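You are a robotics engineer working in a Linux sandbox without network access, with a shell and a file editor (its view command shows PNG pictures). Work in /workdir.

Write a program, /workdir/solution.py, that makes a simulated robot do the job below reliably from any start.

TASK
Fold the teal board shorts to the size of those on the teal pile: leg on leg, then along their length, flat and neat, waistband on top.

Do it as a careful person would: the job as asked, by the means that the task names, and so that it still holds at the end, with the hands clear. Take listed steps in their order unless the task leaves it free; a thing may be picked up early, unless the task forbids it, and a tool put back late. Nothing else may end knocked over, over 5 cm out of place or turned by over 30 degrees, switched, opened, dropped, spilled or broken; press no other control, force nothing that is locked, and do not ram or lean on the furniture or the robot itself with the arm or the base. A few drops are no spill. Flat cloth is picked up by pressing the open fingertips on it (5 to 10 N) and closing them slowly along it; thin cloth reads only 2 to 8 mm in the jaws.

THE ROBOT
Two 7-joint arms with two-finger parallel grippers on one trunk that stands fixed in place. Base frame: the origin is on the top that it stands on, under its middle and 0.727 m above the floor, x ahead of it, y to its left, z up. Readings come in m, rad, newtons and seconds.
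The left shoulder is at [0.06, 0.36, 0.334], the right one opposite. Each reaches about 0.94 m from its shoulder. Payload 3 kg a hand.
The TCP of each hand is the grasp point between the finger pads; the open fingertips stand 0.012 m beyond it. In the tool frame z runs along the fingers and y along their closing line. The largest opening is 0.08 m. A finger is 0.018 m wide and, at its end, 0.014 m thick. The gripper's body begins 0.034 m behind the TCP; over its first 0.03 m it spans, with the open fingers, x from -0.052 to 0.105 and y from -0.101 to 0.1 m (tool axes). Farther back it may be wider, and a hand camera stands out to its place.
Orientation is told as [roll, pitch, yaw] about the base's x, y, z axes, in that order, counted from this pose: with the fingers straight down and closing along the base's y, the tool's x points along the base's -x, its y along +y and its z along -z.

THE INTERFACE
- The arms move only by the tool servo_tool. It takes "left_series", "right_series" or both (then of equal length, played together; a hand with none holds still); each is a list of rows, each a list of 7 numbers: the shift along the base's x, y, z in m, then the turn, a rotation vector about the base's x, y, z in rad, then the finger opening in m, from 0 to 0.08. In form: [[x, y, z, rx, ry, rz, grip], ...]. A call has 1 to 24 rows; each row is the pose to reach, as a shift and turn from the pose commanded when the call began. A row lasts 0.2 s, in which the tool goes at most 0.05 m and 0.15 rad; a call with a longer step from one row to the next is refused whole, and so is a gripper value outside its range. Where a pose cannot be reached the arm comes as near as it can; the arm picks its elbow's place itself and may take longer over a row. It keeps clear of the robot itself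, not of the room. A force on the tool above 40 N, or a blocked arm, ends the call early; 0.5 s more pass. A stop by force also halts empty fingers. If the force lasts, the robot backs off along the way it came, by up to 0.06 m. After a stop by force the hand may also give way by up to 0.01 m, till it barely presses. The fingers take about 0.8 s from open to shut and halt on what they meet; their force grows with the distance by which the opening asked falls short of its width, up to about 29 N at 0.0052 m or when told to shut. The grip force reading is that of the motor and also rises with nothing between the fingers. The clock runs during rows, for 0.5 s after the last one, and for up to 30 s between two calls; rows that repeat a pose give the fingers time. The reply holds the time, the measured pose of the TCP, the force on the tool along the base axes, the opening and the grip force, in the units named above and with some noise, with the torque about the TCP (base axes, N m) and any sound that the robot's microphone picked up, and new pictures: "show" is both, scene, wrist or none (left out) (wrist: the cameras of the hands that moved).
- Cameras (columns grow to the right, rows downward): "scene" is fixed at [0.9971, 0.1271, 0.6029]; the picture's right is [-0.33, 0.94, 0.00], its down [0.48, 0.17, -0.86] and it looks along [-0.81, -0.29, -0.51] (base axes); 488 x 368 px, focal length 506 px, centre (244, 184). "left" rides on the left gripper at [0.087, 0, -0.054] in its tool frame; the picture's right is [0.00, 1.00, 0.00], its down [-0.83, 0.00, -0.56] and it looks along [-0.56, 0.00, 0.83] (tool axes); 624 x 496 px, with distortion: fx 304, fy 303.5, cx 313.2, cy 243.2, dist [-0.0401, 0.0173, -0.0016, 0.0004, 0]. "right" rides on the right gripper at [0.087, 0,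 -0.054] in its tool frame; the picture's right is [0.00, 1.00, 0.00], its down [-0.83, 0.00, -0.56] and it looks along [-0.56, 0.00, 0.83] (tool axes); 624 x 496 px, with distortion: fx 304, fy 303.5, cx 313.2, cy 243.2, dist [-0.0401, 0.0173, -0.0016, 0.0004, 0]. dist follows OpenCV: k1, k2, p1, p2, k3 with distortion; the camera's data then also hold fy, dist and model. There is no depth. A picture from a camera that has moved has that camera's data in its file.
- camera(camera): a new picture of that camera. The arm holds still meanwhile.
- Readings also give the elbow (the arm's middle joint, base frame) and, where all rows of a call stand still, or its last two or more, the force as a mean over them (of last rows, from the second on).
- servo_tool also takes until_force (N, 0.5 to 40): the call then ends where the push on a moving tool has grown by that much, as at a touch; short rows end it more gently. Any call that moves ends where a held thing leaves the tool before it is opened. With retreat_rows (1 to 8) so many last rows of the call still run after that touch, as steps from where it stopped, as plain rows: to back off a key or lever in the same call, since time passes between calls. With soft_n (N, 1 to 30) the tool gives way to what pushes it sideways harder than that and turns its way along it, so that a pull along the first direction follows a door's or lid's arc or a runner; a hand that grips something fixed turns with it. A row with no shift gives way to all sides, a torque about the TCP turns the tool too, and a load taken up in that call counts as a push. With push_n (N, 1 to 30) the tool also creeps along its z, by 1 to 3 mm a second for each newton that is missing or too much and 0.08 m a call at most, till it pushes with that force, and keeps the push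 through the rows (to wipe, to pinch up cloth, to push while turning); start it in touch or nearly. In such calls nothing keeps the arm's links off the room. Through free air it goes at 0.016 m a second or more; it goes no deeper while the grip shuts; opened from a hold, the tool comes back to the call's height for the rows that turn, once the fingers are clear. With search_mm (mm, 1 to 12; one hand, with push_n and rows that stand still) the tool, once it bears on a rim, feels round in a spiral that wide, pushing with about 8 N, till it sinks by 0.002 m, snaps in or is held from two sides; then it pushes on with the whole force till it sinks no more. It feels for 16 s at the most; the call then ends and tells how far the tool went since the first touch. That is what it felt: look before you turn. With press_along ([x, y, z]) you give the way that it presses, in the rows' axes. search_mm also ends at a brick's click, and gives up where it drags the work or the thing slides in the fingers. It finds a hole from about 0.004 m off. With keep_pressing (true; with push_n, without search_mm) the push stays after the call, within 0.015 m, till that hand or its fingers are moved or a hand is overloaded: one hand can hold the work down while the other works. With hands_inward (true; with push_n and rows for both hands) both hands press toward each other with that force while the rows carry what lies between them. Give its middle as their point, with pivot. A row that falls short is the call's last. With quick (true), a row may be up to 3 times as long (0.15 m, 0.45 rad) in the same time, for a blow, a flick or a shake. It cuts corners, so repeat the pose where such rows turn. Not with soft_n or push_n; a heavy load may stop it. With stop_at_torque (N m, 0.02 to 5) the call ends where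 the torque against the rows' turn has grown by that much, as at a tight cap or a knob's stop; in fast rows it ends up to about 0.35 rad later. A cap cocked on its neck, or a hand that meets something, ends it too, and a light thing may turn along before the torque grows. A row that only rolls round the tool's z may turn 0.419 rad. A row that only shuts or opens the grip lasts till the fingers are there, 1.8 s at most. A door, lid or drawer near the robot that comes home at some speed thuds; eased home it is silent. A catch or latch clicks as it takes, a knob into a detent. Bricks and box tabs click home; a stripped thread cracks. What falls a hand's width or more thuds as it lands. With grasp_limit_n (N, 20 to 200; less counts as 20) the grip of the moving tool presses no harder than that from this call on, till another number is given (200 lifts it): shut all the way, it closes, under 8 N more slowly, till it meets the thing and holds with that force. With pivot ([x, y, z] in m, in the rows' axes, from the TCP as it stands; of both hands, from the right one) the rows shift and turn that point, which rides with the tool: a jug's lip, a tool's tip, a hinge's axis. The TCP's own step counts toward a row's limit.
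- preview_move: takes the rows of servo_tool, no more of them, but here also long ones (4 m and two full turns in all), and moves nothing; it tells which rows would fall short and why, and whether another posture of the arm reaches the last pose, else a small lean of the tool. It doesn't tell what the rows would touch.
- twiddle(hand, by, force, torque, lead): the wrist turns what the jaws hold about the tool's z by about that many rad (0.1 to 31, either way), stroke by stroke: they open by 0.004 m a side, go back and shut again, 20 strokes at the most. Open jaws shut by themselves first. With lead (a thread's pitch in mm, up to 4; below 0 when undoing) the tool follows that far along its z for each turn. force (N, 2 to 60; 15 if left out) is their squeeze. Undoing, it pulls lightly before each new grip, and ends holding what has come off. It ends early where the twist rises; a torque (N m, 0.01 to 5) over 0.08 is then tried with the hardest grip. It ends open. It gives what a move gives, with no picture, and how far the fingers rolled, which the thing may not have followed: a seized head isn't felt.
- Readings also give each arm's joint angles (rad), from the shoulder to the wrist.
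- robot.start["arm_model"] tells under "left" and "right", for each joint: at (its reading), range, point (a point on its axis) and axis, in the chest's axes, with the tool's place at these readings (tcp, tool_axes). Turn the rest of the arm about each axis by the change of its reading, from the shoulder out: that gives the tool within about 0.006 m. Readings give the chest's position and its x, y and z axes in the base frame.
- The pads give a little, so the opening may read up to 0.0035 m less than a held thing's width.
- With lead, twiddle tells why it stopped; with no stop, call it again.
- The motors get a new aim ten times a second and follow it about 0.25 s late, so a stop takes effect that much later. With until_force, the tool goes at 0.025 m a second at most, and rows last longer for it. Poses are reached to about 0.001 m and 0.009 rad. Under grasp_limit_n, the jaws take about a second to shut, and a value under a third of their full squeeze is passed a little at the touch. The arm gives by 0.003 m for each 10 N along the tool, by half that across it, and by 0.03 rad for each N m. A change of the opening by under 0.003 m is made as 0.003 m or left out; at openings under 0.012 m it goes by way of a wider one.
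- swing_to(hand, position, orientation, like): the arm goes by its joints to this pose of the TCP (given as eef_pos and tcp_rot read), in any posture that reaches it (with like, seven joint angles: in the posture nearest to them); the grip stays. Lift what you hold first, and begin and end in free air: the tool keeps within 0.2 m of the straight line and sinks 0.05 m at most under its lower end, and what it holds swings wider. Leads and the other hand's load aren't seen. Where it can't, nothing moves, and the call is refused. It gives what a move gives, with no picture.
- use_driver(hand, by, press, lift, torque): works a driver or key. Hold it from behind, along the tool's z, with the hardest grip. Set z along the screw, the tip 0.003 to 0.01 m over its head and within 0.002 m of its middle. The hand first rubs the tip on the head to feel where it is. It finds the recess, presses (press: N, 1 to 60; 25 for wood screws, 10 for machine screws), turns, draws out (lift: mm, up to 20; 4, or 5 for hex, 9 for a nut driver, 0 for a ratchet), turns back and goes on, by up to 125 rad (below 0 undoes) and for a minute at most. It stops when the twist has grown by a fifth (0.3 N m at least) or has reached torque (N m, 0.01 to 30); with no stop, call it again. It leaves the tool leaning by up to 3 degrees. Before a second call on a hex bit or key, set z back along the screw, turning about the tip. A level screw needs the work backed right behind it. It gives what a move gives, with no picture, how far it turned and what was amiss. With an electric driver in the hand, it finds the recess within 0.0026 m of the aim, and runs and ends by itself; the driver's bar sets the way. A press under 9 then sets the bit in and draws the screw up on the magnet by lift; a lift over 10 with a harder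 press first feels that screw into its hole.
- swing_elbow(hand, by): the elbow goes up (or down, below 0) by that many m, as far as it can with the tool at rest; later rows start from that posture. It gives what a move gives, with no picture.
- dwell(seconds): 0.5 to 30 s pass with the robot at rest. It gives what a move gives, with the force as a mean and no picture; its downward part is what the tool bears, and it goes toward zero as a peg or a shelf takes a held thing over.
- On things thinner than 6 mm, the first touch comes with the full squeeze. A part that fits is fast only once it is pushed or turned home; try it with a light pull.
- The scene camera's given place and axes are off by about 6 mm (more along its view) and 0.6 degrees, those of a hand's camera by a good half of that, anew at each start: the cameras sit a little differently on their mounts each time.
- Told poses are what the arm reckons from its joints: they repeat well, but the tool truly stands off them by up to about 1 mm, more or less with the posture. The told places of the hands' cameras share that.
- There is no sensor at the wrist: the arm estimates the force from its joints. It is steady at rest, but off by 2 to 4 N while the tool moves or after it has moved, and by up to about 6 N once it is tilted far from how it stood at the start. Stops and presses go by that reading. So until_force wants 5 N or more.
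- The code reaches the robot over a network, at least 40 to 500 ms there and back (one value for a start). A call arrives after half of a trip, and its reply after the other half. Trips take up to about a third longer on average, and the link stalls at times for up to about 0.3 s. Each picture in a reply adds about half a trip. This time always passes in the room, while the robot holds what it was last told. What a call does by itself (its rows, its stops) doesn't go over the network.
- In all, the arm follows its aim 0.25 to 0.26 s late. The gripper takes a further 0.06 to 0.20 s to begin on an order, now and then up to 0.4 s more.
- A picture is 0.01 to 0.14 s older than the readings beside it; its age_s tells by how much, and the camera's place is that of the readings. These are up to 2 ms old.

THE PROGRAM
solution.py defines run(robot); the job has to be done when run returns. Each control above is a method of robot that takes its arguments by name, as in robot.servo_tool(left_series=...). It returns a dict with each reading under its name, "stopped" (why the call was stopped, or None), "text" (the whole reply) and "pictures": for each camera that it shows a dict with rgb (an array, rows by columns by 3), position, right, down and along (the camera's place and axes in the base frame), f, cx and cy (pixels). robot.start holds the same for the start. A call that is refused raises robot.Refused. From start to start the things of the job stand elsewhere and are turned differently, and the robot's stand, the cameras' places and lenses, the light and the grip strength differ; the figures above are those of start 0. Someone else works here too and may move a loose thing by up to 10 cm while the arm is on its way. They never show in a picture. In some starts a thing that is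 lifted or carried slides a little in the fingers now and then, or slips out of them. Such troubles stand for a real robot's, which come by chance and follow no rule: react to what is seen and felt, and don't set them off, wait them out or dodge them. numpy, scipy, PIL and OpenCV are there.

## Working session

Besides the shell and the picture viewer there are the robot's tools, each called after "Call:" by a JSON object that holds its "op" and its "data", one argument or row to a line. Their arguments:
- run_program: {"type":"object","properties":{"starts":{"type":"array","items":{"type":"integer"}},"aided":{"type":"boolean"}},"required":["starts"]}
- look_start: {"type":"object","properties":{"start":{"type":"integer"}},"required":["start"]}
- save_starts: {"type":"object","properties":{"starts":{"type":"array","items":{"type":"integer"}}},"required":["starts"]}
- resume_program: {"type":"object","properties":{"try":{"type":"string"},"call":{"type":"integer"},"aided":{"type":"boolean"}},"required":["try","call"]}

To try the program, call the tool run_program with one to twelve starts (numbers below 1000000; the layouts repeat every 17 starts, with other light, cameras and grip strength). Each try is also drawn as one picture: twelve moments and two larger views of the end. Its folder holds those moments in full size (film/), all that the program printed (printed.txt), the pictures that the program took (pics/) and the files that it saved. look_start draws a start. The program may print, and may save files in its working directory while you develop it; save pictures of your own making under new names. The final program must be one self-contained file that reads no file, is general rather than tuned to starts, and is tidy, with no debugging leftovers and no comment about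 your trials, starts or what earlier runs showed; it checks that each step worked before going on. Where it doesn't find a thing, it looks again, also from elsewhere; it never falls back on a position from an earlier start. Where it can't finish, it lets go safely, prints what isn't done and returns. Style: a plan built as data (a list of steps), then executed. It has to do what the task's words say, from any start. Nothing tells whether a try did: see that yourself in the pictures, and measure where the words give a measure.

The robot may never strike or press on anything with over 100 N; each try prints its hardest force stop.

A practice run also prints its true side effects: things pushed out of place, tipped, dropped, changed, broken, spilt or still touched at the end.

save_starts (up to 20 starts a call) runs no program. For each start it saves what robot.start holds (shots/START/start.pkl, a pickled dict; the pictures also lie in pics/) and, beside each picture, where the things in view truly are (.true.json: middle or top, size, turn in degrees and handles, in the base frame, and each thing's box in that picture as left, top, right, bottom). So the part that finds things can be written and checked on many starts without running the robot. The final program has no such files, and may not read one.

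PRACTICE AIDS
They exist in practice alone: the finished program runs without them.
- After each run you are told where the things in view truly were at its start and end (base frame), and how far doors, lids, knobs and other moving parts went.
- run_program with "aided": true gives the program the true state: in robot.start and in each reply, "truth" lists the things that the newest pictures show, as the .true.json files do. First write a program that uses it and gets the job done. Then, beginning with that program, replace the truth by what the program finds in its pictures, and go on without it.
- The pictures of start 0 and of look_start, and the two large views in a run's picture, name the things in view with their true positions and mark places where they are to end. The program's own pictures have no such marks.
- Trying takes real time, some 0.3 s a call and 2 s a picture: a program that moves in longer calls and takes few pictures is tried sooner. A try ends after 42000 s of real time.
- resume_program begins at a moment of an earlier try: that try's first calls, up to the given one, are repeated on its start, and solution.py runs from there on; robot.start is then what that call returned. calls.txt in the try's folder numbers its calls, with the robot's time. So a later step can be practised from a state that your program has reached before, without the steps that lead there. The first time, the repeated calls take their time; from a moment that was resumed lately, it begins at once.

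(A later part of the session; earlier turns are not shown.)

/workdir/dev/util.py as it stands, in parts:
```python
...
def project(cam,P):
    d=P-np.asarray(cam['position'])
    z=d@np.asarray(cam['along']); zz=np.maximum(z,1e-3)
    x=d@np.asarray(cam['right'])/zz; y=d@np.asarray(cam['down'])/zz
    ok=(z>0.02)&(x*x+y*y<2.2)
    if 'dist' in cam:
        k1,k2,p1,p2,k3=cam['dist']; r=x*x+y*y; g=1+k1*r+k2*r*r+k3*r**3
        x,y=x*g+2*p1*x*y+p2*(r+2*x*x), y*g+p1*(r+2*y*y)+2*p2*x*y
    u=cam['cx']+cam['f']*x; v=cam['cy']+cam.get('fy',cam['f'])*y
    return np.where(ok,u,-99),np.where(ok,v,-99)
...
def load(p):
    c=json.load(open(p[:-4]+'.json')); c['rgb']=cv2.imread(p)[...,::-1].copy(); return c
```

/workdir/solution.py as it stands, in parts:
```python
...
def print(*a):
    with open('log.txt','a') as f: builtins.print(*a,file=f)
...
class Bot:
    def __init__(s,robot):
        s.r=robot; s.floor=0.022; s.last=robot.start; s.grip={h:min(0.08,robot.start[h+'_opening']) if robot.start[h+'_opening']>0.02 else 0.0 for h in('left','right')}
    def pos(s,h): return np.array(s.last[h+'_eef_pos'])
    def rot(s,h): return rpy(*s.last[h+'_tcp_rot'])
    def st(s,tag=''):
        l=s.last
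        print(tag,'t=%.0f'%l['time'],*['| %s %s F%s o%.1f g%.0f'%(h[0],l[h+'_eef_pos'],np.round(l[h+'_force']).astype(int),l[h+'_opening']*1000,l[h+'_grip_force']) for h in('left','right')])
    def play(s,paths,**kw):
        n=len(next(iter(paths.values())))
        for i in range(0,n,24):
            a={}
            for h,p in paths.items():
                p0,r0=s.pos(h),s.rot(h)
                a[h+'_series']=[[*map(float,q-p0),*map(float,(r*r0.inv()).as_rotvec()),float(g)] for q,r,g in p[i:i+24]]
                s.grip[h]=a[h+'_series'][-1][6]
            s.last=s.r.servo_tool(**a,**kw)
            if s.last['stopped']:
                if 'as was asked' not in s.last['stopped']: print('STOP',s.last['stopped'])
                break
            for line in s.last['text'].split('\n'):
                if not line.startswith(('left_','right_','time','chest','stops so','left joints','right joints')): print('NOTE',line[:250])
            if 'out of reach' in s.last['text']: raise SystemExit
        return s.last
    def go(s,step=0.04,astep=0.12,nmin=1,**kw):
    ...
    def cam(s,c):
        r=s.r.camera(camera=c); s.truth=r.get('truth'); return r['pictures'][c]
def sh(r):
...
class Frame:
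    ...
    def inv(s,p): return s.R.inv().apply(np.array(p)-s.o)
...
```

```bash
cd /workdir; cat > dev/main.py <<'E'
"""Fold the board shorts leg on leg, then along their length, to the pile's size.

Both folds are made the same way: the two hands pinch the cloth on the fold
line, lift it until its two sides hang against each other, and lay it down
sideways with the free edges trailing.  Lengths are in m, angles in degrees.
"""
from collections import namedtuple

import cv2
import numpy as np
from scipy.interpolate import PchipInterpolator
from scipy.spatial.transform import Rotation

HANDS = ("left", "right")
SIDE = {"left": 1.0, "right": -1.0}
UP = np.array([0.0, 0.0, 1.0])

MAX_ROWS = 24
FINGERTIP = 0.012        # fingertips beyond the TCP
WIDE_OPEN = 0.08
NEARLY_SHUT = 0.014      # narrowest opening that the jaws drive to directly
EMPTY_JAWS = 0.001       # jaws that read less hold no cloth
FIRM_GRIP_N = 12.0
PRESS_N = 7.0
HIGH_HOVER = 0.19        # fingertips above the table for a near look
LOW_HOVER = 0.035        # fingertips above the table before feeling for it

CELL = 0.002             # grid of the top view
VIEW_X, VIEW_Y = (-0.05, 0.80), (-0.85, 0.85)
LOOK_SHIFTS = [(0.0, 0.0), (0.05, 0.08), (-0.07, 0.04), (0.0, 0.18)]
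PILE_HEIGHT = 0.03

WAIST_INSET = 0.035      # pinch points, from the nearest edges
HEM_INSET = 0.04
SIDE_INSET = 0.028
SIZE_TOLERANCE = 0.035

Pose = namedtuple("Pose", "position rotation")
Step = namedtuple("Step", "goal action retry_from")


class Setback(Exception):
    """A step did not have the effect that it should have."""


def unit(vector):
    return vector / np.linalg.norm(vector)


def heading_of(vector):
    return np.degrees(np.arctan2(vector[1], vector[0]))


def attitude(heading=0.0, spin=0.0, roll=0.0, pitch=0.0):
    """Fingers down, spun about themselves, then tilted in axes turned by heading."""
    return Rotation.from_euler("zxyz", [spin, roll, pitch, heading], degrees=True)


class Frame:
    """Axes on the table: u along the shorts from the waist, v across to the left."""

    def __init__(self, origin, direction):
        self.origin = np.array([origin[0], origin[1], 0.0])
        self.along = unit(np.array([direction[0], direction[1], 0.0]))
        self.across = np.cross(UP, self.along)
        self.heading = heading_of(self.along)

    def point(self, u, v, z=0.0):
        return self.origin + u * self.along + v * self.across + z * UP

    def local(self, points):
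        offset = np.asarray(points)[..., :2] - self.origin[:2]
        return offset @ self.along[:2], offset @ self.across[:2]


# ---------------------------------------------------------------- seeing

def teal_at(picture, points):
    """For a grid of base-frame points: (shows teal cloth, is in clear view)."""
    offset = points - np.asarray(picture["position"])
    depth = np.maximum(offset @ np.asarray(picture["along"]), 1e-3)
    x = np.clip(offset @ np.asarray(picture["right"]) / depth, -2, 2)
    y = np.clip(offset @ np.asarray(picture["down"]) / depth, -2, 2)
    clear_of_fingers = (y < 0.24) | ((np.abs(x) < 0.1) & (y < 0.7))
    k1, k2, p1, p2, k3 = picture.get("dist", np.zeros(5))
    r2 = x * x + y * y
    radial = 1 + r2 * (k1 + r2 * (k2 + r2 * k3))
    column = picture["cx"] + picture["f"] * (x * radial + 2 * p1 * x * y + p2 * (r2 + 2 * x * x))
    row = picture["cy"] + picture.get("fy", picture["f"]) * (
        y * radial + p1 * (r2 + 2 * y * y) + 2 * p2 * x * y)
    rows, columns = picture["rgb"].shape[:2]
    seen = clear_of_fingers & (column > 1) & (column < columns - 2) & (row > 1) & (row < rows - 2)
    image = cv2.GaussianBlur(np.asarray(picture["rgb"], np.float32), (0, 0), 0.8)
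    colour = cv2.remap(image, column.astype(np.float32), row.astype(np.float32), cv2.INTER_LINEAR)
    red, green, blue = np.moveaxis(colour, -1, 0)
    return seen & (green > 1.18 * red + 3) & (blue > red) & (green > 0.72 * blue), seen


def edge_distance(picture, start, direction, reach):
    """How far from start cloth turns to table, or table to cloth; None if not in view."""
    steps = np.arange(0.0, reach, 0.001)
    teal, seen = (line[0] for line in teal_at(picture, (start + steps[:, None] * direction)[None]))
    changed = np.convolve(seen & (teal != teal[0]), np.ones(3), "valid") == 3
    return steps[np.argmax(changed)] if seen[0] and changed.any() else None


Patch = namedtuple("Patch", "outline points area whole")


def teal_patches(pictures, height):
    """The teal patches on the level plane at that height, largest first."""
    xs, ys = np.arange(*VIEW_X, CELL), np.arange(*VIEW_Y, CELL)
    grid = np.stack(np.meshgrid(xs, ys, [height], indexing="ij"), -1)[:, :, 0]
    views = [teal_at(picture, grid) for picture in pictures]
    votes, voters = (np.sum(layer, 0).astype(np.float32) for layer in zip(*views))
    mask = cv2.GaussianBlur(votes / np.maximum(voters, 1), (0, 0), 1.5) > 0.5
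    mask = cv2.morphologyEx(mask.astype(np.uint8), cv2.MORPH_OPEN, np.ones((5, 5), np.uint8))
    border = cv2.dilate((voters == 0).astype(np.uint8), np.ones((7, 7), np.uint8)) > 0
    patches = []
    for contour in cv2.findContours(mask, cv2.RETR_EXTERNAL, cv2.CHAIN_APPROX_NONE)[0]:
        if cv2.contourArea(contour) * CELL ** 2 > 0.015:
            inside = cv2.drawContours(np.zeros_like(mask), [contour], 0, 1, cv2.FILLED) > 0
            outline = grid[contour[:, 0, 1], contour[:, 0, 0], :2]
            patches.append(Patch(outline, grid[inside][:, :2], inside.sum() * CELL ** 2,
                                 (inside & border).sum() < 20))
    return sorted(patches, key=lambda patch: -patch.area)


def nearest_patch(patches, place):
    """The patch that lies at or near that place, if it is wholly in view."""
    for patch in sorted(patches, key=lambda p: np.linalg.norm(p.points.mean(0) - place[:2]))[:1]:
        if patch.whole and np.linalg.norm(patch.points.mean(0) - place[:2]) < 0.25:
            return patch
    return None


def box_sides(patch):
    """Sides of the smallest rectangle round a patch, the shorter first."""
    return np.sort(cv2.minAreaRect(patch.outline.astype(np.float32))[1]) + CELL


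def extent_across(frame, patch, at):
    """Right and left limit of a patch at one place along the frame."""
    u, v = frame.local(patch.points)
    strip = v[np.abs(u - at) < 2 * CELL]
    if not len(strip):
        raise Setback("the cloth has an unexpected outline")
    return strip.min(), strip.max()


def extent_along(frame, patch, at):
    """Near and far limit of a patch at one place across the frame."""
    return extent_across(Frame(frame.origin, -frame.across), patch, -at)


def align(frame, patch, stations, pick):
    """The frame turned onto the line through pick(right, left) of the patch's cross sections."""
    for _ in range(3):
        offsets = [pick(extent_across(frame, patch, u)) for u in stations]
        slope, offset = np.polyfit(stations, offsets, 1)
        frame = Frame(frame.point(0, offset), frame.along + slope * frame.across)
    return frame


Shorts = namedtuple("Shorts", "frame length half_width area")


def open_shorts(patch):
    """Measure a patch as shorts spread out flat; None if it has no two legs."""
    contour = np.round(patch.outline / CELL).astype(np.int32)
    hull = cv2.convexHull(contour)
    depths = [cv2.pointPolygonTest(hull, (float(x), float(y)), True) * CELL for x, y in contour]
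    if not patch.whole or max(depths) < 0.08:
        return None
    gap = patch.outline[np.array(depths) > 0.25 * max(depths)].mean(0)
    middle = patch.points.mean(0)
    frame = Frame(middle, gap - middle)
    u, _ = frame.local(patch.outline)
    frame = align(frame, patch, np.linspace(u.min() + 0.04, u.max() - 0.04, 20), np.mean)
    half_width = np.ptp(frame.local(patch.outline)[1]) / 2
    waist, hem = np.mean([extent_along(frame, patch, s * half_width / 3) for s in (-1, 1)], 0)
    return Shorts(Frame(frame.point(waist, 0), frame.along), hem - waist, half_width, patch.area)


# ---------------------------------------------------------------- moving

class Arms:
    """Both arms, moved by absolute poses and kept off the table unless feeling for it."""

    def __init__(self, robot):
        self.robot = robot
        self.reading = robot.start
        self.grip = {hand: min(WIDE_OPEN, self.opening(hand)) for hand in HANDS}
        self.table = 0.0     # the base stands on the table; refined by touch

    def pose(self, hand):
        return Pose(np.array(self.reading[hand + "_eef_pos"], float),
                    Rotation.from_euler("xyz", self.reading[hand + "_tcp_rot"]))

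    def opening(self, hand):
        return self.reading[hand + "_opening"]

    def height(self, hand):
        """Of the fingertips above the table."""
        return self.pose(hand).position[2] - FINGERTIP - self.table

    def above(self, place, height):
        """The TCP position that has the fingertips so high over a place on the table."""
        return np.array([place[0], place[1], self.table + FINGERTIP + height])

    def picture(self, hand):
        return self.robot.camera(camera=hand)["pictures"][hand]

    def play(self, paths, **options):
        """Run rows of (pose, opening) for each hand; returns why they were stopped, or None."""
        for first in range(0, len(next(iter(paths.values()))), MAX_ROWS):
            series = {}
            for hand, path in paths.items():
                now = self.pose(hand)
                series[hand + "_series"] = [
                    np.r_[pose.position - now.position,
                          (pose.rotation * now.rotation.inv()).as_rotvec(), opening].tolist()
                    for pose, opening in path[first:first + MAX_ROWS]]
                self.grip[hand] = series[hand + "_series"][-1][6]
            try:
                self.reading = self.robot.servo_tool(**series, **options)
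            except self.robot.Refused as refusal:
                raise Setback(f"a move was refused: {refusal}") from refusal
            if self.reading["stopped"]:
                return self.reading["stopped"]
            if "out of reach" in self.reading["text"]:
                return "a pose was out of reach"
        return None

    def glide(self, routes, stride=0.045, ramp=2, grips=None):
        """Move smoothly through each hand's list of poses, speeding up over ramp rows."""
        starts = {hand: self.pose(hand) for hand in routes}
        knots = {hand: np.array([np.r_[p.position, (p.rotation * starts[hand].rotation.inv()).as_rotvec()]
                                 for p in [starts[hand], *route]]) for hand, route in routes.items()}
        legs = np.diff(list(knots.values()), axis=1)
        effort = np.maximum(np.linalg.norm(legs[..., :3], axis=2) / stride,
                            np.linalg.norm(legs[..., 3:], axis=2) / 0.13).max(0)
        marks = np.r_[0.0, np.cumsum(np.maximum(effort, 0.01))]
        count = int(np.ceil(marks[-1])) + ramp
        while True:
            ticks = np.arange(count) + 0.5
            speed = np.minimum(1.0, np.minimum(ticks, count - ticks) / ramp)
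            progress = np.r_[0.0, np.cumsum(speed)] / speed.sum() * marks[-1]
            rows = {hand: PchipInterpolator(marks, knots[hand])(progress) for hand in routes}
            steps = np.diff(list(rows.values()), axis=1)
            if (np.linalg.norm(steps[..., :3], axis=2).max() < 0.047
                    and np.linalg.norm(steps[..., 3:], axis=2).max() < 0.138):
                break
            count += 1
        paths = {}
        for hand, start in starts.items():
            floor = min(start.position[2], self.table + FINGERTIP + 0.012)
            opening = (grips or self.grip)[hand]
            paths[hand] = [(Pose(np.r_[row[:2], max(row[2], floor)],
                                 Rotation.from_rotvec(row[3:]) * start.rotation), opening)
                           for row in rows[hand][1:]]
        stopped = self.play(paths)
        if stopped:
            raise Setback(stopped)

    def rise(self, hands, height):
        """Go straight up until the fingertips are at least so high."""
        routes = {hand: [Pose(self.above(self.pose(hand).position, height), self.pose(hand).rotation)]
                  for hand in hands if self.height(hand) < height - 0.003}
        if routes:
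            self.glide(routes, ramp=1)

    def set_jaws(self, openings, rows=1, **options):
        return self.play({hand: [(self.pose(hand), opening)] * rows
                          for hand, opening in openings.items()}, **options)

    def press(self, hands):
        """Feel down for the table and press the fingertips lightly on what lies there."""
        lower = {hand: [(Pose(self.above(self.pose(hand).position, height), self.pose(hand).rotation),
                         self.grip[hand]) for height in np.linspace(self.height(hand), -0.02, 4)[1:]]
                 for hand in hands}
        self.play(lower, until_force=6.0)
        for _ in range(4):
            self.set_jaws({hand: self.grip[hand] for hand in hands}, rows=3, push_n=PRESS_N)
            if all(self.reading[hand + "_force"][2] > 0.6 * PRESS_N and self.height(hand) < 0.02
                   for hand in hands):
                return
        raise Setback("the fingertips did not find the table")

    def stroke(self, openings):
        """Slide the pressed fingertips slowly to these openings, taking the cloth along."""
        for _ in range(3):
            starts = {hand: min(WIDE_OPEN, self.opening(hand)) for hand in openings}
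            count = int(max(abs(openings[hand] - starts[hand]) for hand in openings) / 0.008) + 1
            paths = {hand: [(self.pose(hand), opening) for opening
                            in np.linspace(starts[hand], openings[hand], count + 1)[1:]]
                     for hand in openings}
            if not self.play(paths, push_n=PRESS_N):
                return
        raise Setback("the fingers could not slide on the table")

    def pinch(self, hands):
        """Gather the cloth under the pressed fingertips into a ridge and hold it firmly."""
        self.stroke({hand: NEARLY_SHUT for hand in hands})
        self.set_jaws({hand: 0.0 for hand in hands}, rows=3)
        for _ in range(2):
            slack = [hand for hand in hands if self.reading[hand + "_grip_force"] < FIRM_GRIP_N]
            if slack:
                self.set_jaws({hand: 0.002 for hand in slack})
                self.set_jaws({hand: 0.0 for hand in slack}, rows=2)
        self.check_held(hands)

    def check_held(self, hands=HANDS):
        for hand in hands:
            if self.opening(hand) < EMPTY_JAWS:
                raise Setback(f"the {hand} hand holds no cloth")

    def let_go(self, away):
        """Open both hands without pushing the laid cloth back, and lift them off it."""
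        self.glide({hand: [Pose(self.pose(hand).position + away[hand], self.pose(hand).rotation)]
                    for hand in HANDS}, stride=0.008, ramp=1, grips=dict.fromkeys(HANDS, 0.045))
        self.rise(HANDS, 0.12)

    def spin(self, hand):
        """How far the hand is spun from its rest, counted in the way that its wrist can go."""
        turned = -SIDE[hand] * heading_of(self.pose(hand).rotation.apply([1.0, 0.0, 0.0]))
        return (turned + 90) % 360 - 90

    def pass_midway(self, grips):
        """Go to where each hand, spun half way round, is clear of the other and the post."""
        self.glide({"left": [Pose(self.above((0.50, 0.17), 0.26), attitude(spin=-90))],
                    "right": [Pose(self.above((0.28, -0.11), 0.26), attitude(spin=90))]}, grips=grips)

    def overlook(self, shift):
        """Raise both open hands over the table and return their cameras' pictures."""
        wide = dict.fromkeys(HANDS, WIDE_OPEN)
        self.rise(HANDS, 0.12)
        if any(self.spin(hand) > 135 for hand in HANDS):
            self.pass_midway(wide)
        self.glide({hand: [Pose(np.array([0.49 + shift[0], SIDE[hand] * (0.17 + shift[1]), 0.56]),
                                attitude(pitch=28))] for hand in HANDS}, grips=wide)
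        return {hand: self.picture(hand) for hand in HANDS}


# ---------------------------------------------------------------- the job

class Folding:
    """The steps of the job, and what they have found out so far."""

    def __init__(self, robot):
        self.arms = Arms(robot)
        self.shorts = None       # as they lay spread out
        self.pile = None
        self.halved = None       # frame on the first fold's edge
        self.laid_at = None      # middle of the shorts after the latest fold
        self.spots = {}          # where each hand is to pinch

    def search(self, what, find):
        """Look down on the table from one place after another until find succeeds."""
        for shift in LOOK_SHIFTS:
            found = find(self.arms.overlook(shift))
            if found is not None:
                return found
        raise Setback(f"could not make out {what}")

    def find_laid(self, height):
        return self.search("the shorts", lambda pictures: nearest_patch(
            teal_patches(pictures.values(), self.arms.table + height), self.laid_at))

    def fold_length(self):
        """The pile's size along the shorts: the side less like their half width."""
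        return max(box_sides(self.pile), key=lambda side: abs(side - self.shorts.half_width))

    def hover(self, frame, spin, height, grips=None, hands=HANDS):
        self.arms.glide({hand: [Pose(self.arms.above(self.spots[hand], height),
                                     attitude(frame.heading, -SIDE[hand] * spin))] for hand in hands},
                        grips=grips)

    def edge(self, picture, place, direction, expected, tolerance=0.02, height=0.004):
        """Distance from a place to an edge of the cloth, which has to be about where expected."""
        start = np.r_[place[:2], self.arms.table + height]
        distance = edge_distance(picture, start, direction, expected + tolerance + 0.003)
        if distance is None or distance < expected - tolerance:
            raise Setback("the shorts are not where they were seen")
        return distance

    def survey(self):
        def find(pictures):
            patches = teal_patches(pictures.values(), self.arms.table)
            shorts = open_shorts(patches[0]) if len(patches) > 1 else None
            if shorts is None:
                return None
            for patch in patches[1:]:
                place = patch.points.mean(0)
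                nearer = pictures["left" if place[1] > 0 else "right"]
                pile = nearest_patch(teal_patches([nearer], self.arms.table + PILE_HEIGHT), place)
                if pile is not None and np.abs(box_sides(pile) - shorts.half_width).min() < 0.05:
                    return shorts, pile
            return None

        self.shorts, self.pile = self.search("the spread shorts and the pile", find)

    def centre_on_gap(self):
        """Put the left hand's spot midway between the legs, near the hems; returns the gap."""
        frame, spot, picture = self.shorts.frame, self.spots["left"], self.arms.picture("left")
        left, right = (self.edge(picture, spot, s * frame.across, 0.035, 0.025) for s in (1, -1))
        spot = spot + frame.across * (left - right) / 2
        hem = np.mean([self.edge(picture, spot + s * 0.055 * frame.across, frame.along, HEM_INSET)
                       for s in (1, -1)])
        self.spots["left"] = spot + frame.along * (hem - HEM_INSET)
        return left + right

    def reach_centre_line(self):
        arms, frame = self.arms, self.shorts.frame
        self.spots = {"left": frame.point(self.shorts.length - HEM_INSET, 0),
                      "right": frame.point(WAIST_INSET, 0)}
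        arms.pass_midway({"left": WIDE_OPEN, "right": 0.05})
        self.hover(frame, 180, HIGH_HOVER)
        self.centre_on_gap()
        picture, spot = arms.picture("right"), self.spots["right"]
        left, right = (self.edge(picture, spot, s * frame.across, 0.2, 0.06) for s in (1, -1))
        if abs(left - right) > 0.04:
            raise Setback("the waistband is not where it was seen")
        waist = self.edge(picture, spot, -frame.along, WAIST_INSET)
        self.spots["right"] = spot + frame.across * (left - right) / 2 + frame.along * (WAIST_INSET - waist)
        self.hover(frame, 180, LOW_HOVER)

    def gather_legs(self):
        arms, frame = self.arms, self.shorts.frame
        self.edge(arms.picture("right"), self.spots["right"], -frame.along, WAIST_INSET)
        self.centre_on_gap()
        self.hover(frame, 180, LOW_HOVER, hands=["left"])
        arms.press(["left"])
        arms.table += arms.height("left") - 0.002
        for _ in range(3):
            gap = self.gap_at_fingers()
            if gap < 0.016:
                return
            arms.stroke({"left": max(NEARLY_SHUT, arms.opening("left") - gap + 0.006)})
            arms.rise(["left"], 0.018)
            arms.set_jaws({"left": 0.065})
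            arms.press(["left"])
        raise Setback("the legs did not come together")

    def gap_at_fingers(self):
        """Width of the bare table between the legs, just ahead of the left fingertips."""
        frame = self.shorts.frame
        middle = np.r_[self.spots["left"][:2], self.arms.table + 0.003] + 0.02 * frame.along
        line = middle + np.arange(-0.05, 0.05, 0.001)[:, None] * frame.across
        teal, seen = teal_at(self.arms.picture("left"), line[None])
        return 0.001 * np.sum(seen & ~teal)

    def pinch(self):
        self.arms.press(HANDS)
        self.arms.pinch(HANDS)

    def carry(self, routes):
        self.arms.glide(routes, stride=0.03, ramp=5)
        self.arms.check_held()

    def lay_leg_on_leg(self):
        arms = self.arms
        hem, waist = arms.pose("left").position, arms.pose("right").position
        span = np.linalg.norm((hem - waist)[:2])

        def route(*stations):
            routes = {"left": [], "right": []}
            for waist_y, hem_y, height, roll in stations:
                line = np.array([np.sqrt(span ** 2 - (hem_y - waist_y) ** 2), hem_y - waist_y])
                rotation = attitude(heading_of(line), 180, roll=roll)
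                routes["right"].append(Pose(arms.above((waist[0], waist_y), height), rotation))
                routes["left"].append(Pose(arms.above((waist[0] + line[0], hem_y), height), rotation))
            return routes

        hang = self.shorts.half_width - 0.02
        end = min(0.16, self.pile.outline[:, 1].min() - 0.15)
        self.carry(route((waist[1], hem[1], 0.6 * hang, 0), (-0.05, -0.08, hang, 0), (-0.11, -0.25, hang, 0)))
        landing = route((-0.10, -0.19, 0.93 * hang, 0), (-0.07, -0.07, 0.7 * hang, 0),
                        (0.0, end - 0.13, 0.5 * hang, 0), (min(0.12, end), end, 0.022, -15))
        self.carry(landing)
        hem, waist = landing["left"][-1].position, landing["right"][-1].position
        self.halved = Frame(waist, hem - waist)
        self.laid_at = self.halved.point(span / 2, -self.shorts.half_width / 2)
        arms.let_go({"left": 0.015 * self.halved.across, "right": 0.008 * self.halved.across})

    def inspect_halved(self):
        patch = self.find_laid(0.01)
        frame, length = self.halved, self.shorts.length
        start = frame.local(patch.outline)[0].min()
        frame = align(frame, patch, start + np.linspace(0.1, 0.55, 12) * length, max)
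        waist, hem = extent_along(frame, patch, -self.shorts.half_width / 3)
        self.halved = frame = Frame(frame.point(waist, 0), frame.along)
        width = np.ptp(extent_across(frame, patch, 0.85 * length))
        if (abs(hem - waist - length) > 0.04 or abs(width - 0.88 * self.shorts.half_width) > 0.05
                or not 0.43 < patch.area / self.shorts.area < 0.58):
            raise Setback("the legs do not lie flat on each other")

    def reach_cross_line(self):
        arms, frame = self.arms, self.halved
        patch = nearest_patch(teal_patches([arms.picture(h) for h in HANDS], arms.table + 0.01), self.laid_at)
        at = self.fold_length()
        right, left = extent_across(frame, patch, at)
        self.spots = {"left": frame.point(at, left - SIDE_INSET), "right": frame.point(at, right + SIDE_INSET)}
        self.hover(frame, 90, HIGH_HOVER + 0.03, grips=dict.fromkeys(HANDS, 0.065))
        self.edge(arms.picture("left"), frame.point(at, -0.1), -frame.along, at, 0.03, 0.012)
        self.hover(frame, 90, LOW_HOVER)
        for hand in HANDS:
            outward = SIDE[hand] * frame.across
            side = self.edge(arms.picture(hand), self.spots[hand], outward, SIDE_INSET, height=0.008)
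            self.spots[hand] = self.spots[hand] + outward * (side - SIDE_INSET)
        self.hover(frame, 90, LOW_HOVER)

    def lay_waist_on_legs(self):
        arms, frame = self.arms, self.halved
        at = frame.local(arms.pose("left").position)[0]
        sides = {hand: frame.local(arms.pose(hand).position)[1] for hand in HANDS}

        def route(*stations):
            return {hand: [Pose(arms.above(frame.point(u, sides[hand]), height),
                                attitude(frame.heading, -SIDE[hand] * 90, pitch=pitch))
                           for u, height, pitch in stations] for hand in HANDS}

        hang = self.shorts.length - at + 0.025
        back, end = at - 0.17, at + 0.135
        self.carry(route((at - 0.04, 0.55 * hang, 0), (back, hang, 0)))
        self.carry(route((back + 0.05, 0.93 * hang, 0), (back + 0.16, 0.67 * hang, 0), (end, 0.027, 20)))
        self.laid_at = frame.point(end - at / 2, np.mean(list(sides.values())))
        arms.let_go(dict.fromkeys(HANDS, 0.02 * frame.along))

    def inspect_folded(self):
        size, wanted = box_sides(self.find_laid(0.015)), box_sides(self.pile)
        print("folded to %.3f x %.3f m; the pile measures %.3f x %.3f m" % (*size, *wanted))
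        if np.abs(size - wanted).max() > SIZE_TOLERANCE:
            raise Setback("the folded shorts are not the size of the pile")

    def withdraw(self):
        """Lower whatever is still held onto the table, let go of it and clear the hands."""
        arms = self.arms
        holding = [hand for hand in HANDS if arms.grip[hand] == 0.0 and arms.opening(hand) > EMPTY_JAWS]
        if holding:
            arms.glide({hand: [Pose(arms.above(arms.pose(hand).position, min(0.05, arms.height(hand))),
                                    arms.pose(hand).rotation)] for hand in holding}, stride=0.03)
        arms.set_jaws({hand: max(0.045, arms.grip[hand]) for hand in HANDS})
        arms.rise(HANDS, HIGH_HOVER)


PLAN = [
    Step("find the shorts and the pile", Folding.survey, None),
    Step("reach over the centre line", Folding.reach_centre_line, Folding.survey),
    Step("draw the legs together", Folding.gather_legs, Folding.survey),
    Step("pinch the waistband and both legs", Folding.pinch, Folding.survey),
    Step("lay leg on leg", Folding.lay_leg_on_leg, None),
    Step("check the first fold", Folding.inspect_halved, None),
    Step("reach over the second fold line", Folding.reach_cross_line, Folding.inspect_halved),
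    Step("pinch both ends of that line", Folding.pinch, Folding.inspect_halved),
    Step("lay the waist on the legs", Folding.lay_waist_on_legs, None),
    Step("check the size against the pile", Folding.inspect_folded, None),
]
MAX_RETRIES = 5


def run(robot):
    job = Folding(robot)
    actions = [step.action for step in PLAN]
    index = retries = 0
    while index < len(PLAN):
        step = PLAN[index]
        try:
            step.action(job)
            index += 1
        except Setback as setback:
            print(f"could not {step.goal}: {setback}")
            try:
                job.withdraw()
            except Setback as trouble:
                print(f"could not withdraw the hands: {trouble}")
            retries += 1
            if step.retry_from is None or retries > MAX_RETRIES:
                print("not done: " + "; ".join(left.goal for left in PLAN[index:]))
                return
            index = actions.index(step.retry_from)
E
cat > dev/trace.py <<'E'


# ---- development trace
def _log(*a):
    with open('log.txt','a') as f: print(*a,file=f)
def _wrap():
    import inspect
    play=Arms.play
    def p(self,paths,**o):
        s=play(self,paths,**o); l=self.reading
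        who=[f.function for f in inspect.stack(0)[1:5] if f.function not in('run','<module>','_run_code')]
        _log('<'.join(who[:3]),'t=%.0f'%l['time'],*['| %s %s F%s o%.1f g%.0f'%(h[0],np.round(l[h+'_eef_pos'],3),np.round(l[h+'_force']).astype(int),l[h+'_opening']*1000,l[h+'_grip_force']) for h in HANDS],s or '')
        for line in l['text'].split('\n'):
            if not line.startswith(('left_','right_','time','chest','left joints','right joints','stopped')): _log('NOTE',line[:250])
        for t in l.get('truth',[]):
            if t['name']=='board shorts' and ('carry' in who or 'overlook' in who): _log('   T',t['own_corners'],t['neck'],t['top_z'],t['lies_open'])
        return s
    Arms.play=p
    edge=Folding.edge
    def e(self,picture,place,direction,expected,*a,**k):
        d=None
        try:
            d=edge(self,picture,place,direction,expected,*a,**k); return d
        finally: _log('   edge',np.round(place[:2],3),np.round(direction[:2],1),round(expected,3),d)
    Folding.edge=e
    gap=Folding.gap_at_fingers
    def g(self):
        d=gap(self); _log('   gap',d,'table',self.arms.table); return d
    Folding.gap_at_fingers=g
    carry=Folding.carry
    def c(self,*a,**k):
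        try: return carry(self,*a,**k)
        finally:
            for cam in ('scene','left','right'): self.arms.robot.camera(camera=cam)
    Folding.carry=c
_wrap()
E
cat dev/main.py dev/trace.py > solution.py; python3 - <<'E'
import sys,time; sys.path.insert(0,'dev')
from util import load; import main as m, numpy as np
P=[load(f'runs/003_start0/pics/001_{h}.png') for h in m.HANDS]
t=time.time(); ps=m.teal_patches(P,0.0); print(time.time()-t,[(p.area,p.whole) for p in ps])
s=m.open_shorts(ps[0]._replace(whole=True)); print(s,s.frame.origin,s.frame.heading,time.time()-t)
print(m.box_sides(m.teal_patches(P[:1],0.03)[1]))
E
```

```text
0.060688018798828125 [(np.float64(0.232336), np.False_), (np.float64(0.0769), np.True_)]
Shorts(frame=<main.Frame object at 0x7f0843c1ead0>, length=np.float64(0.48147792398182737), half_width=np.float64(0.3287469062851337), area=np.float64(0.232336)) [ 0.16187295 -0.22989075  0.        ] 49.30655770635722 0.10022878646850586
[0.27199998 0.298     ]
```

Call:
{"op": "run_program", "data": {
  "starts": [0,7,10,11]
}}

```text
start 0: the program crashed; ended at 0 s after 0 calls; force stops 0; side effects: none; picture: runs/012_start0/film.png
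truly, at the start (base frame, m): board shorts middle [0.334, -0.042, -0.004], its own corners (two of the hem, then the upper outer ends) [[0.559, -0.369, 0.0], [0.586, 0.265, 0.0], [0.102, 0.166, 0.0], [0.085, -0.226, 0.004]], the middle of its top edge [0.093, -0.032, -0.005], 100% lying open
truly, at the end (base frame, m): board shorts middle [0.334, -0.042, -0.004], its own corners (two of the hem, then the upper outer ends) [[0.559, -0.369, 0.0], [0.586, 0.265, 0.0], [0.102, 0.166, 0.0], [0.085, -0.226, 0.004]], the middle of its top edge [0.093, -0.032, -0.005], 100% lying open
Traceback (most recent call last):
  File "solution.py", line 569, in run
    step.action(job)
    ~~~~~~~~~~~^^^^^
  File "solution.py", line 401, in survey
    self.shorts, self.pile = self.search("the spread shorts and the pile", find)
                             ~~~~~~~~~~~^^^^^^^^^^^^^^^^^^^^^^^^^^^^^^^^^^^^^^^^
  File "solution.py", line 361, in search
    found = find(self.arms.overlook(shift))
                 ~~~~~~~~~~~~~~~~~~^^^^^^^
  File "solution.py", line 341, in overlook
    attitude(pitch=28))] for hand in HANDS}, grips=wide)
    ~~~~~~~~^^^^^^^^^^
  File "solution.py", line 56, in attitude
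    return Rotation.from_euler("zxyz", [spin, roll, pitch, heading], degrees=True)
           ~~~~~~~~~~~~~~~~~~~^^^^^^^^^^^^^^^^^^^^^^^^^^^^^^^^^^^^^^^^^^^^^^^^^^^^
  File "scipy/spatial/transform/_rotation.pyx", line 1413, in scipy.spatial.transform._rotation.Rotation.from_euler
ValueError: Expected axis specification to be a non-empty string of upto 3 characters, got zxyz

start 7: the program crashed; ended at 0 s after 0 calls; force stops 0; side effects: none; picture: runs/012_start7/film.png
truly, at the start (base frame, m): board shorts middle [0.318, 0.008, -0.002], its own corners (two of the hem, then the upper outer ends) [[0.608, -0.263, 0.002], [0.498, 0.362, 0.002], [0.046, 0.161, 0.002], [0.115, -0.225, 0.006]], the middle of its top edge [0.08, -0.034, -0.003], 100% lying open; folded board shorts middle [0.308, 0.545, 0.02], turned 100.0 degrees; folded board shorts middle [0.313, 0.559, 0.003], turned 97.0 degrees
truly, at the end (base frame, m): board shorts middle [0.318, 0.008, -0.002], its own corners (two of the hem, then the upper outer ends) [[0.608, -0.263, 0.002], [0.498, 0.362, 0.002], [0.046, 0.161, 0.002], [0.115, -0.225, 0.006]], the middle of its top edge [0.08, -0.034, -0.003], 100% lying open; folded board shorts middle [0.308, 0.545, 0.02], turned 100.0 degrees; folded board shorts middle [0.313, 0.559, 0.003], turned 97.0 degrees
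Traceback (most recent call last):
  File "solution.py", line 569, in run
    step.action(job)
    ~~~~~~~~~~~^^^^^
  File "solution.py", line 401, in survey
    self.shorts, self.pile = self.search("the spread shorts and the pile", find)
                             ~~~~~~~~~~~^^^^^^^^^^^^^^^^^^^^^^^^^^^^^^^^^^^^^^^^
  File "solution.py", line 361, in search
    found = find(self.arms.overlook(shift))
                 ~~~~~~~~~~~~~~~~~~^^^^^^^
  File "solution.py", line 341, in overlook
    attitude(pitch=28))] for hand in HANDS}, grips=wide)
    ~~~~~~~~^^^^^^^^^^
  File "solution.py", line 56, in attitude
    return Rotation.from_euler("zxyz", [spin, roll, pitch, heading], degrees=True)
           ~~~~~~~~~~~~~~~~~~~^^^^^^^^^^^^^^^^^^^^^^^^^^^^^^^^^^^^^^^^^^^^^^^^^^^^
  File "scipy/spatial/transform/_rotation.pyx", line 1413, in scipy.spatial.transform._rotation.Rotation.from_euler
ValueError: Expected axis specification to be a non-empty string of upto 3 characters, got zxyz

start 10: the program crashed; ended at 0 s after 0 calls; force stops 0; side effects: none; picture: runs/012_start10/film.png
truly, at the start (base frame, m): board shorts middle [0.31, 0.003, 0.002], its own corners (two of the hem, then the upper outer ends) [[0.543, -0.317, 0.006], [0.552, 0.317, 0.006], [0.071, 0.205, 0.006], [0.066, -0.188, 0.01]], the middle of its top edge [0.068, 0.006, 0.001], 100% lying open
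truly, at the end (base frame, m): board shorts middle [0.31, 0.003, 0.002], its own corners (two of the hem, then the upper outer ends) [[0.543, -0.317, 0.006], [0.552, 0.317, 0.006], [0.071, 0.205, 0.006], [0.066, -0.188, 0.01]], the middle of its top edge [0.068, 0.006, 0.001], 100% lying open
Traceback (most recent call last):
  File "solution.py", line 569, in run
    step.action(job)
    ~~~~~~~~~~~^^^^^
  File "solution.py", line 401, in survey
    self.shorts, self.pile = self.search("the spread shorts and the pile", find)
                             ~~~~~~~~~~~^^^^^^^^^^^^^^^^^^^^^^^^^^^^^^^^^^^^^^^^
  File "solution.py", line 361, in search
    found = find(self.arms.overlook(shift))
                 ~~~~~~~~~~~~~~~~~~^^^^^^^
  File "solution.py", line 341, in overlook
    attitude(pitch=28))] for hand in HANDS}, grips=wide)
    ~~~~~~~~^^^^^^^^^^
  File "solution.py", line 56, in attitude
    return Rotation.from_euler("zxyz", [spin, roll, pitch, heading], degrees=True)
           ~~~~~~~~~~~~~~~~~~~^^^^^^^^^^^^^^^^^^^^^^^^^^^^^^^^^^^^^^^^^^^^^^^^^^^^
  File "scipy/spatial/transform/_rotation.pyx", line 1413, in scipy.spatial.transform._rotation.Rotation.from_euler
ValueError: Expected axis specification to be a non-empty string of upto 3 characters, got zxyz

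start 11: the program crashed; ended at 0 s after 0 calls; force stops 0; side effects: none; picture: runs/012_start11/film.png
truly, at the start (base frame, m): board shorts middle [0.323, -0.025, -0.003], its own corners (two of the hem, then the upper outer ends) [[0.601, -0.308, 0.001], [0.517, 0.321, 0.001], [0.057, 0.14, 0.001], [0.11, -0.25, 0.005]], the middle of its top edge [0.083, -0.057, -0.004], 100% lying open
truly, at the end (base frame, m): board shorts middle [0.323, -0.025, -0.003], its own corners (two of the hem, then the upper outer ends) [[0.601, -0.308, 0.001], [0.517, 0.321, 0.001], [0.057, 0.14, 0.001], [0.11, -0.25, 0.005]], the middle of its top edge [0.083, -0.057, -0.004], 100% lying open
Traceback (most recent call last):
  File "solution.py", line 569, in run
    step.action(job)
    ~~~~~~~~~~~^^^^^
  File "solution.py", line 401, in survey
    self.shorts, self.pile = self.search("the spread shorts and the pile", find)
                             ~~~~~~~~~~~^^^^^^^^^^^^^^^^^^^^^^^^^^^^^^^^^^^^^^^^
  File "solution.py", line 361, in search
    found = find(self.arms.overlook(shift))
                 ~~~~~~~~~~~~~~~~~~^^^^^^^
  File "solution.py", line 341, in overlook
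    attitude(pitch=28))] for hand in HANDS}, grips=wide)
    ~~~~~~~~^^^^^^^^^^
  File "solution.py", line 56, in attitude
    return Rotation.from_euler("zxyz", [spin, roll, pitch, heading], degrees=True)
           ~~~~~~~~~~~~~~~~~~~^^^^^^^^^^^^^^^^^^^^^^^^^^^^^^^^^^^^^^^^^^^^^^^^^^^^
  File "scipy/spatial/transform/_rotation.pyx", line 1413, in scipy.spatial.transform._rotation.Rotation.from_euler
ValueError: Expected axis specification to be a non-empty string of upto 3 characters, got zxyz
```

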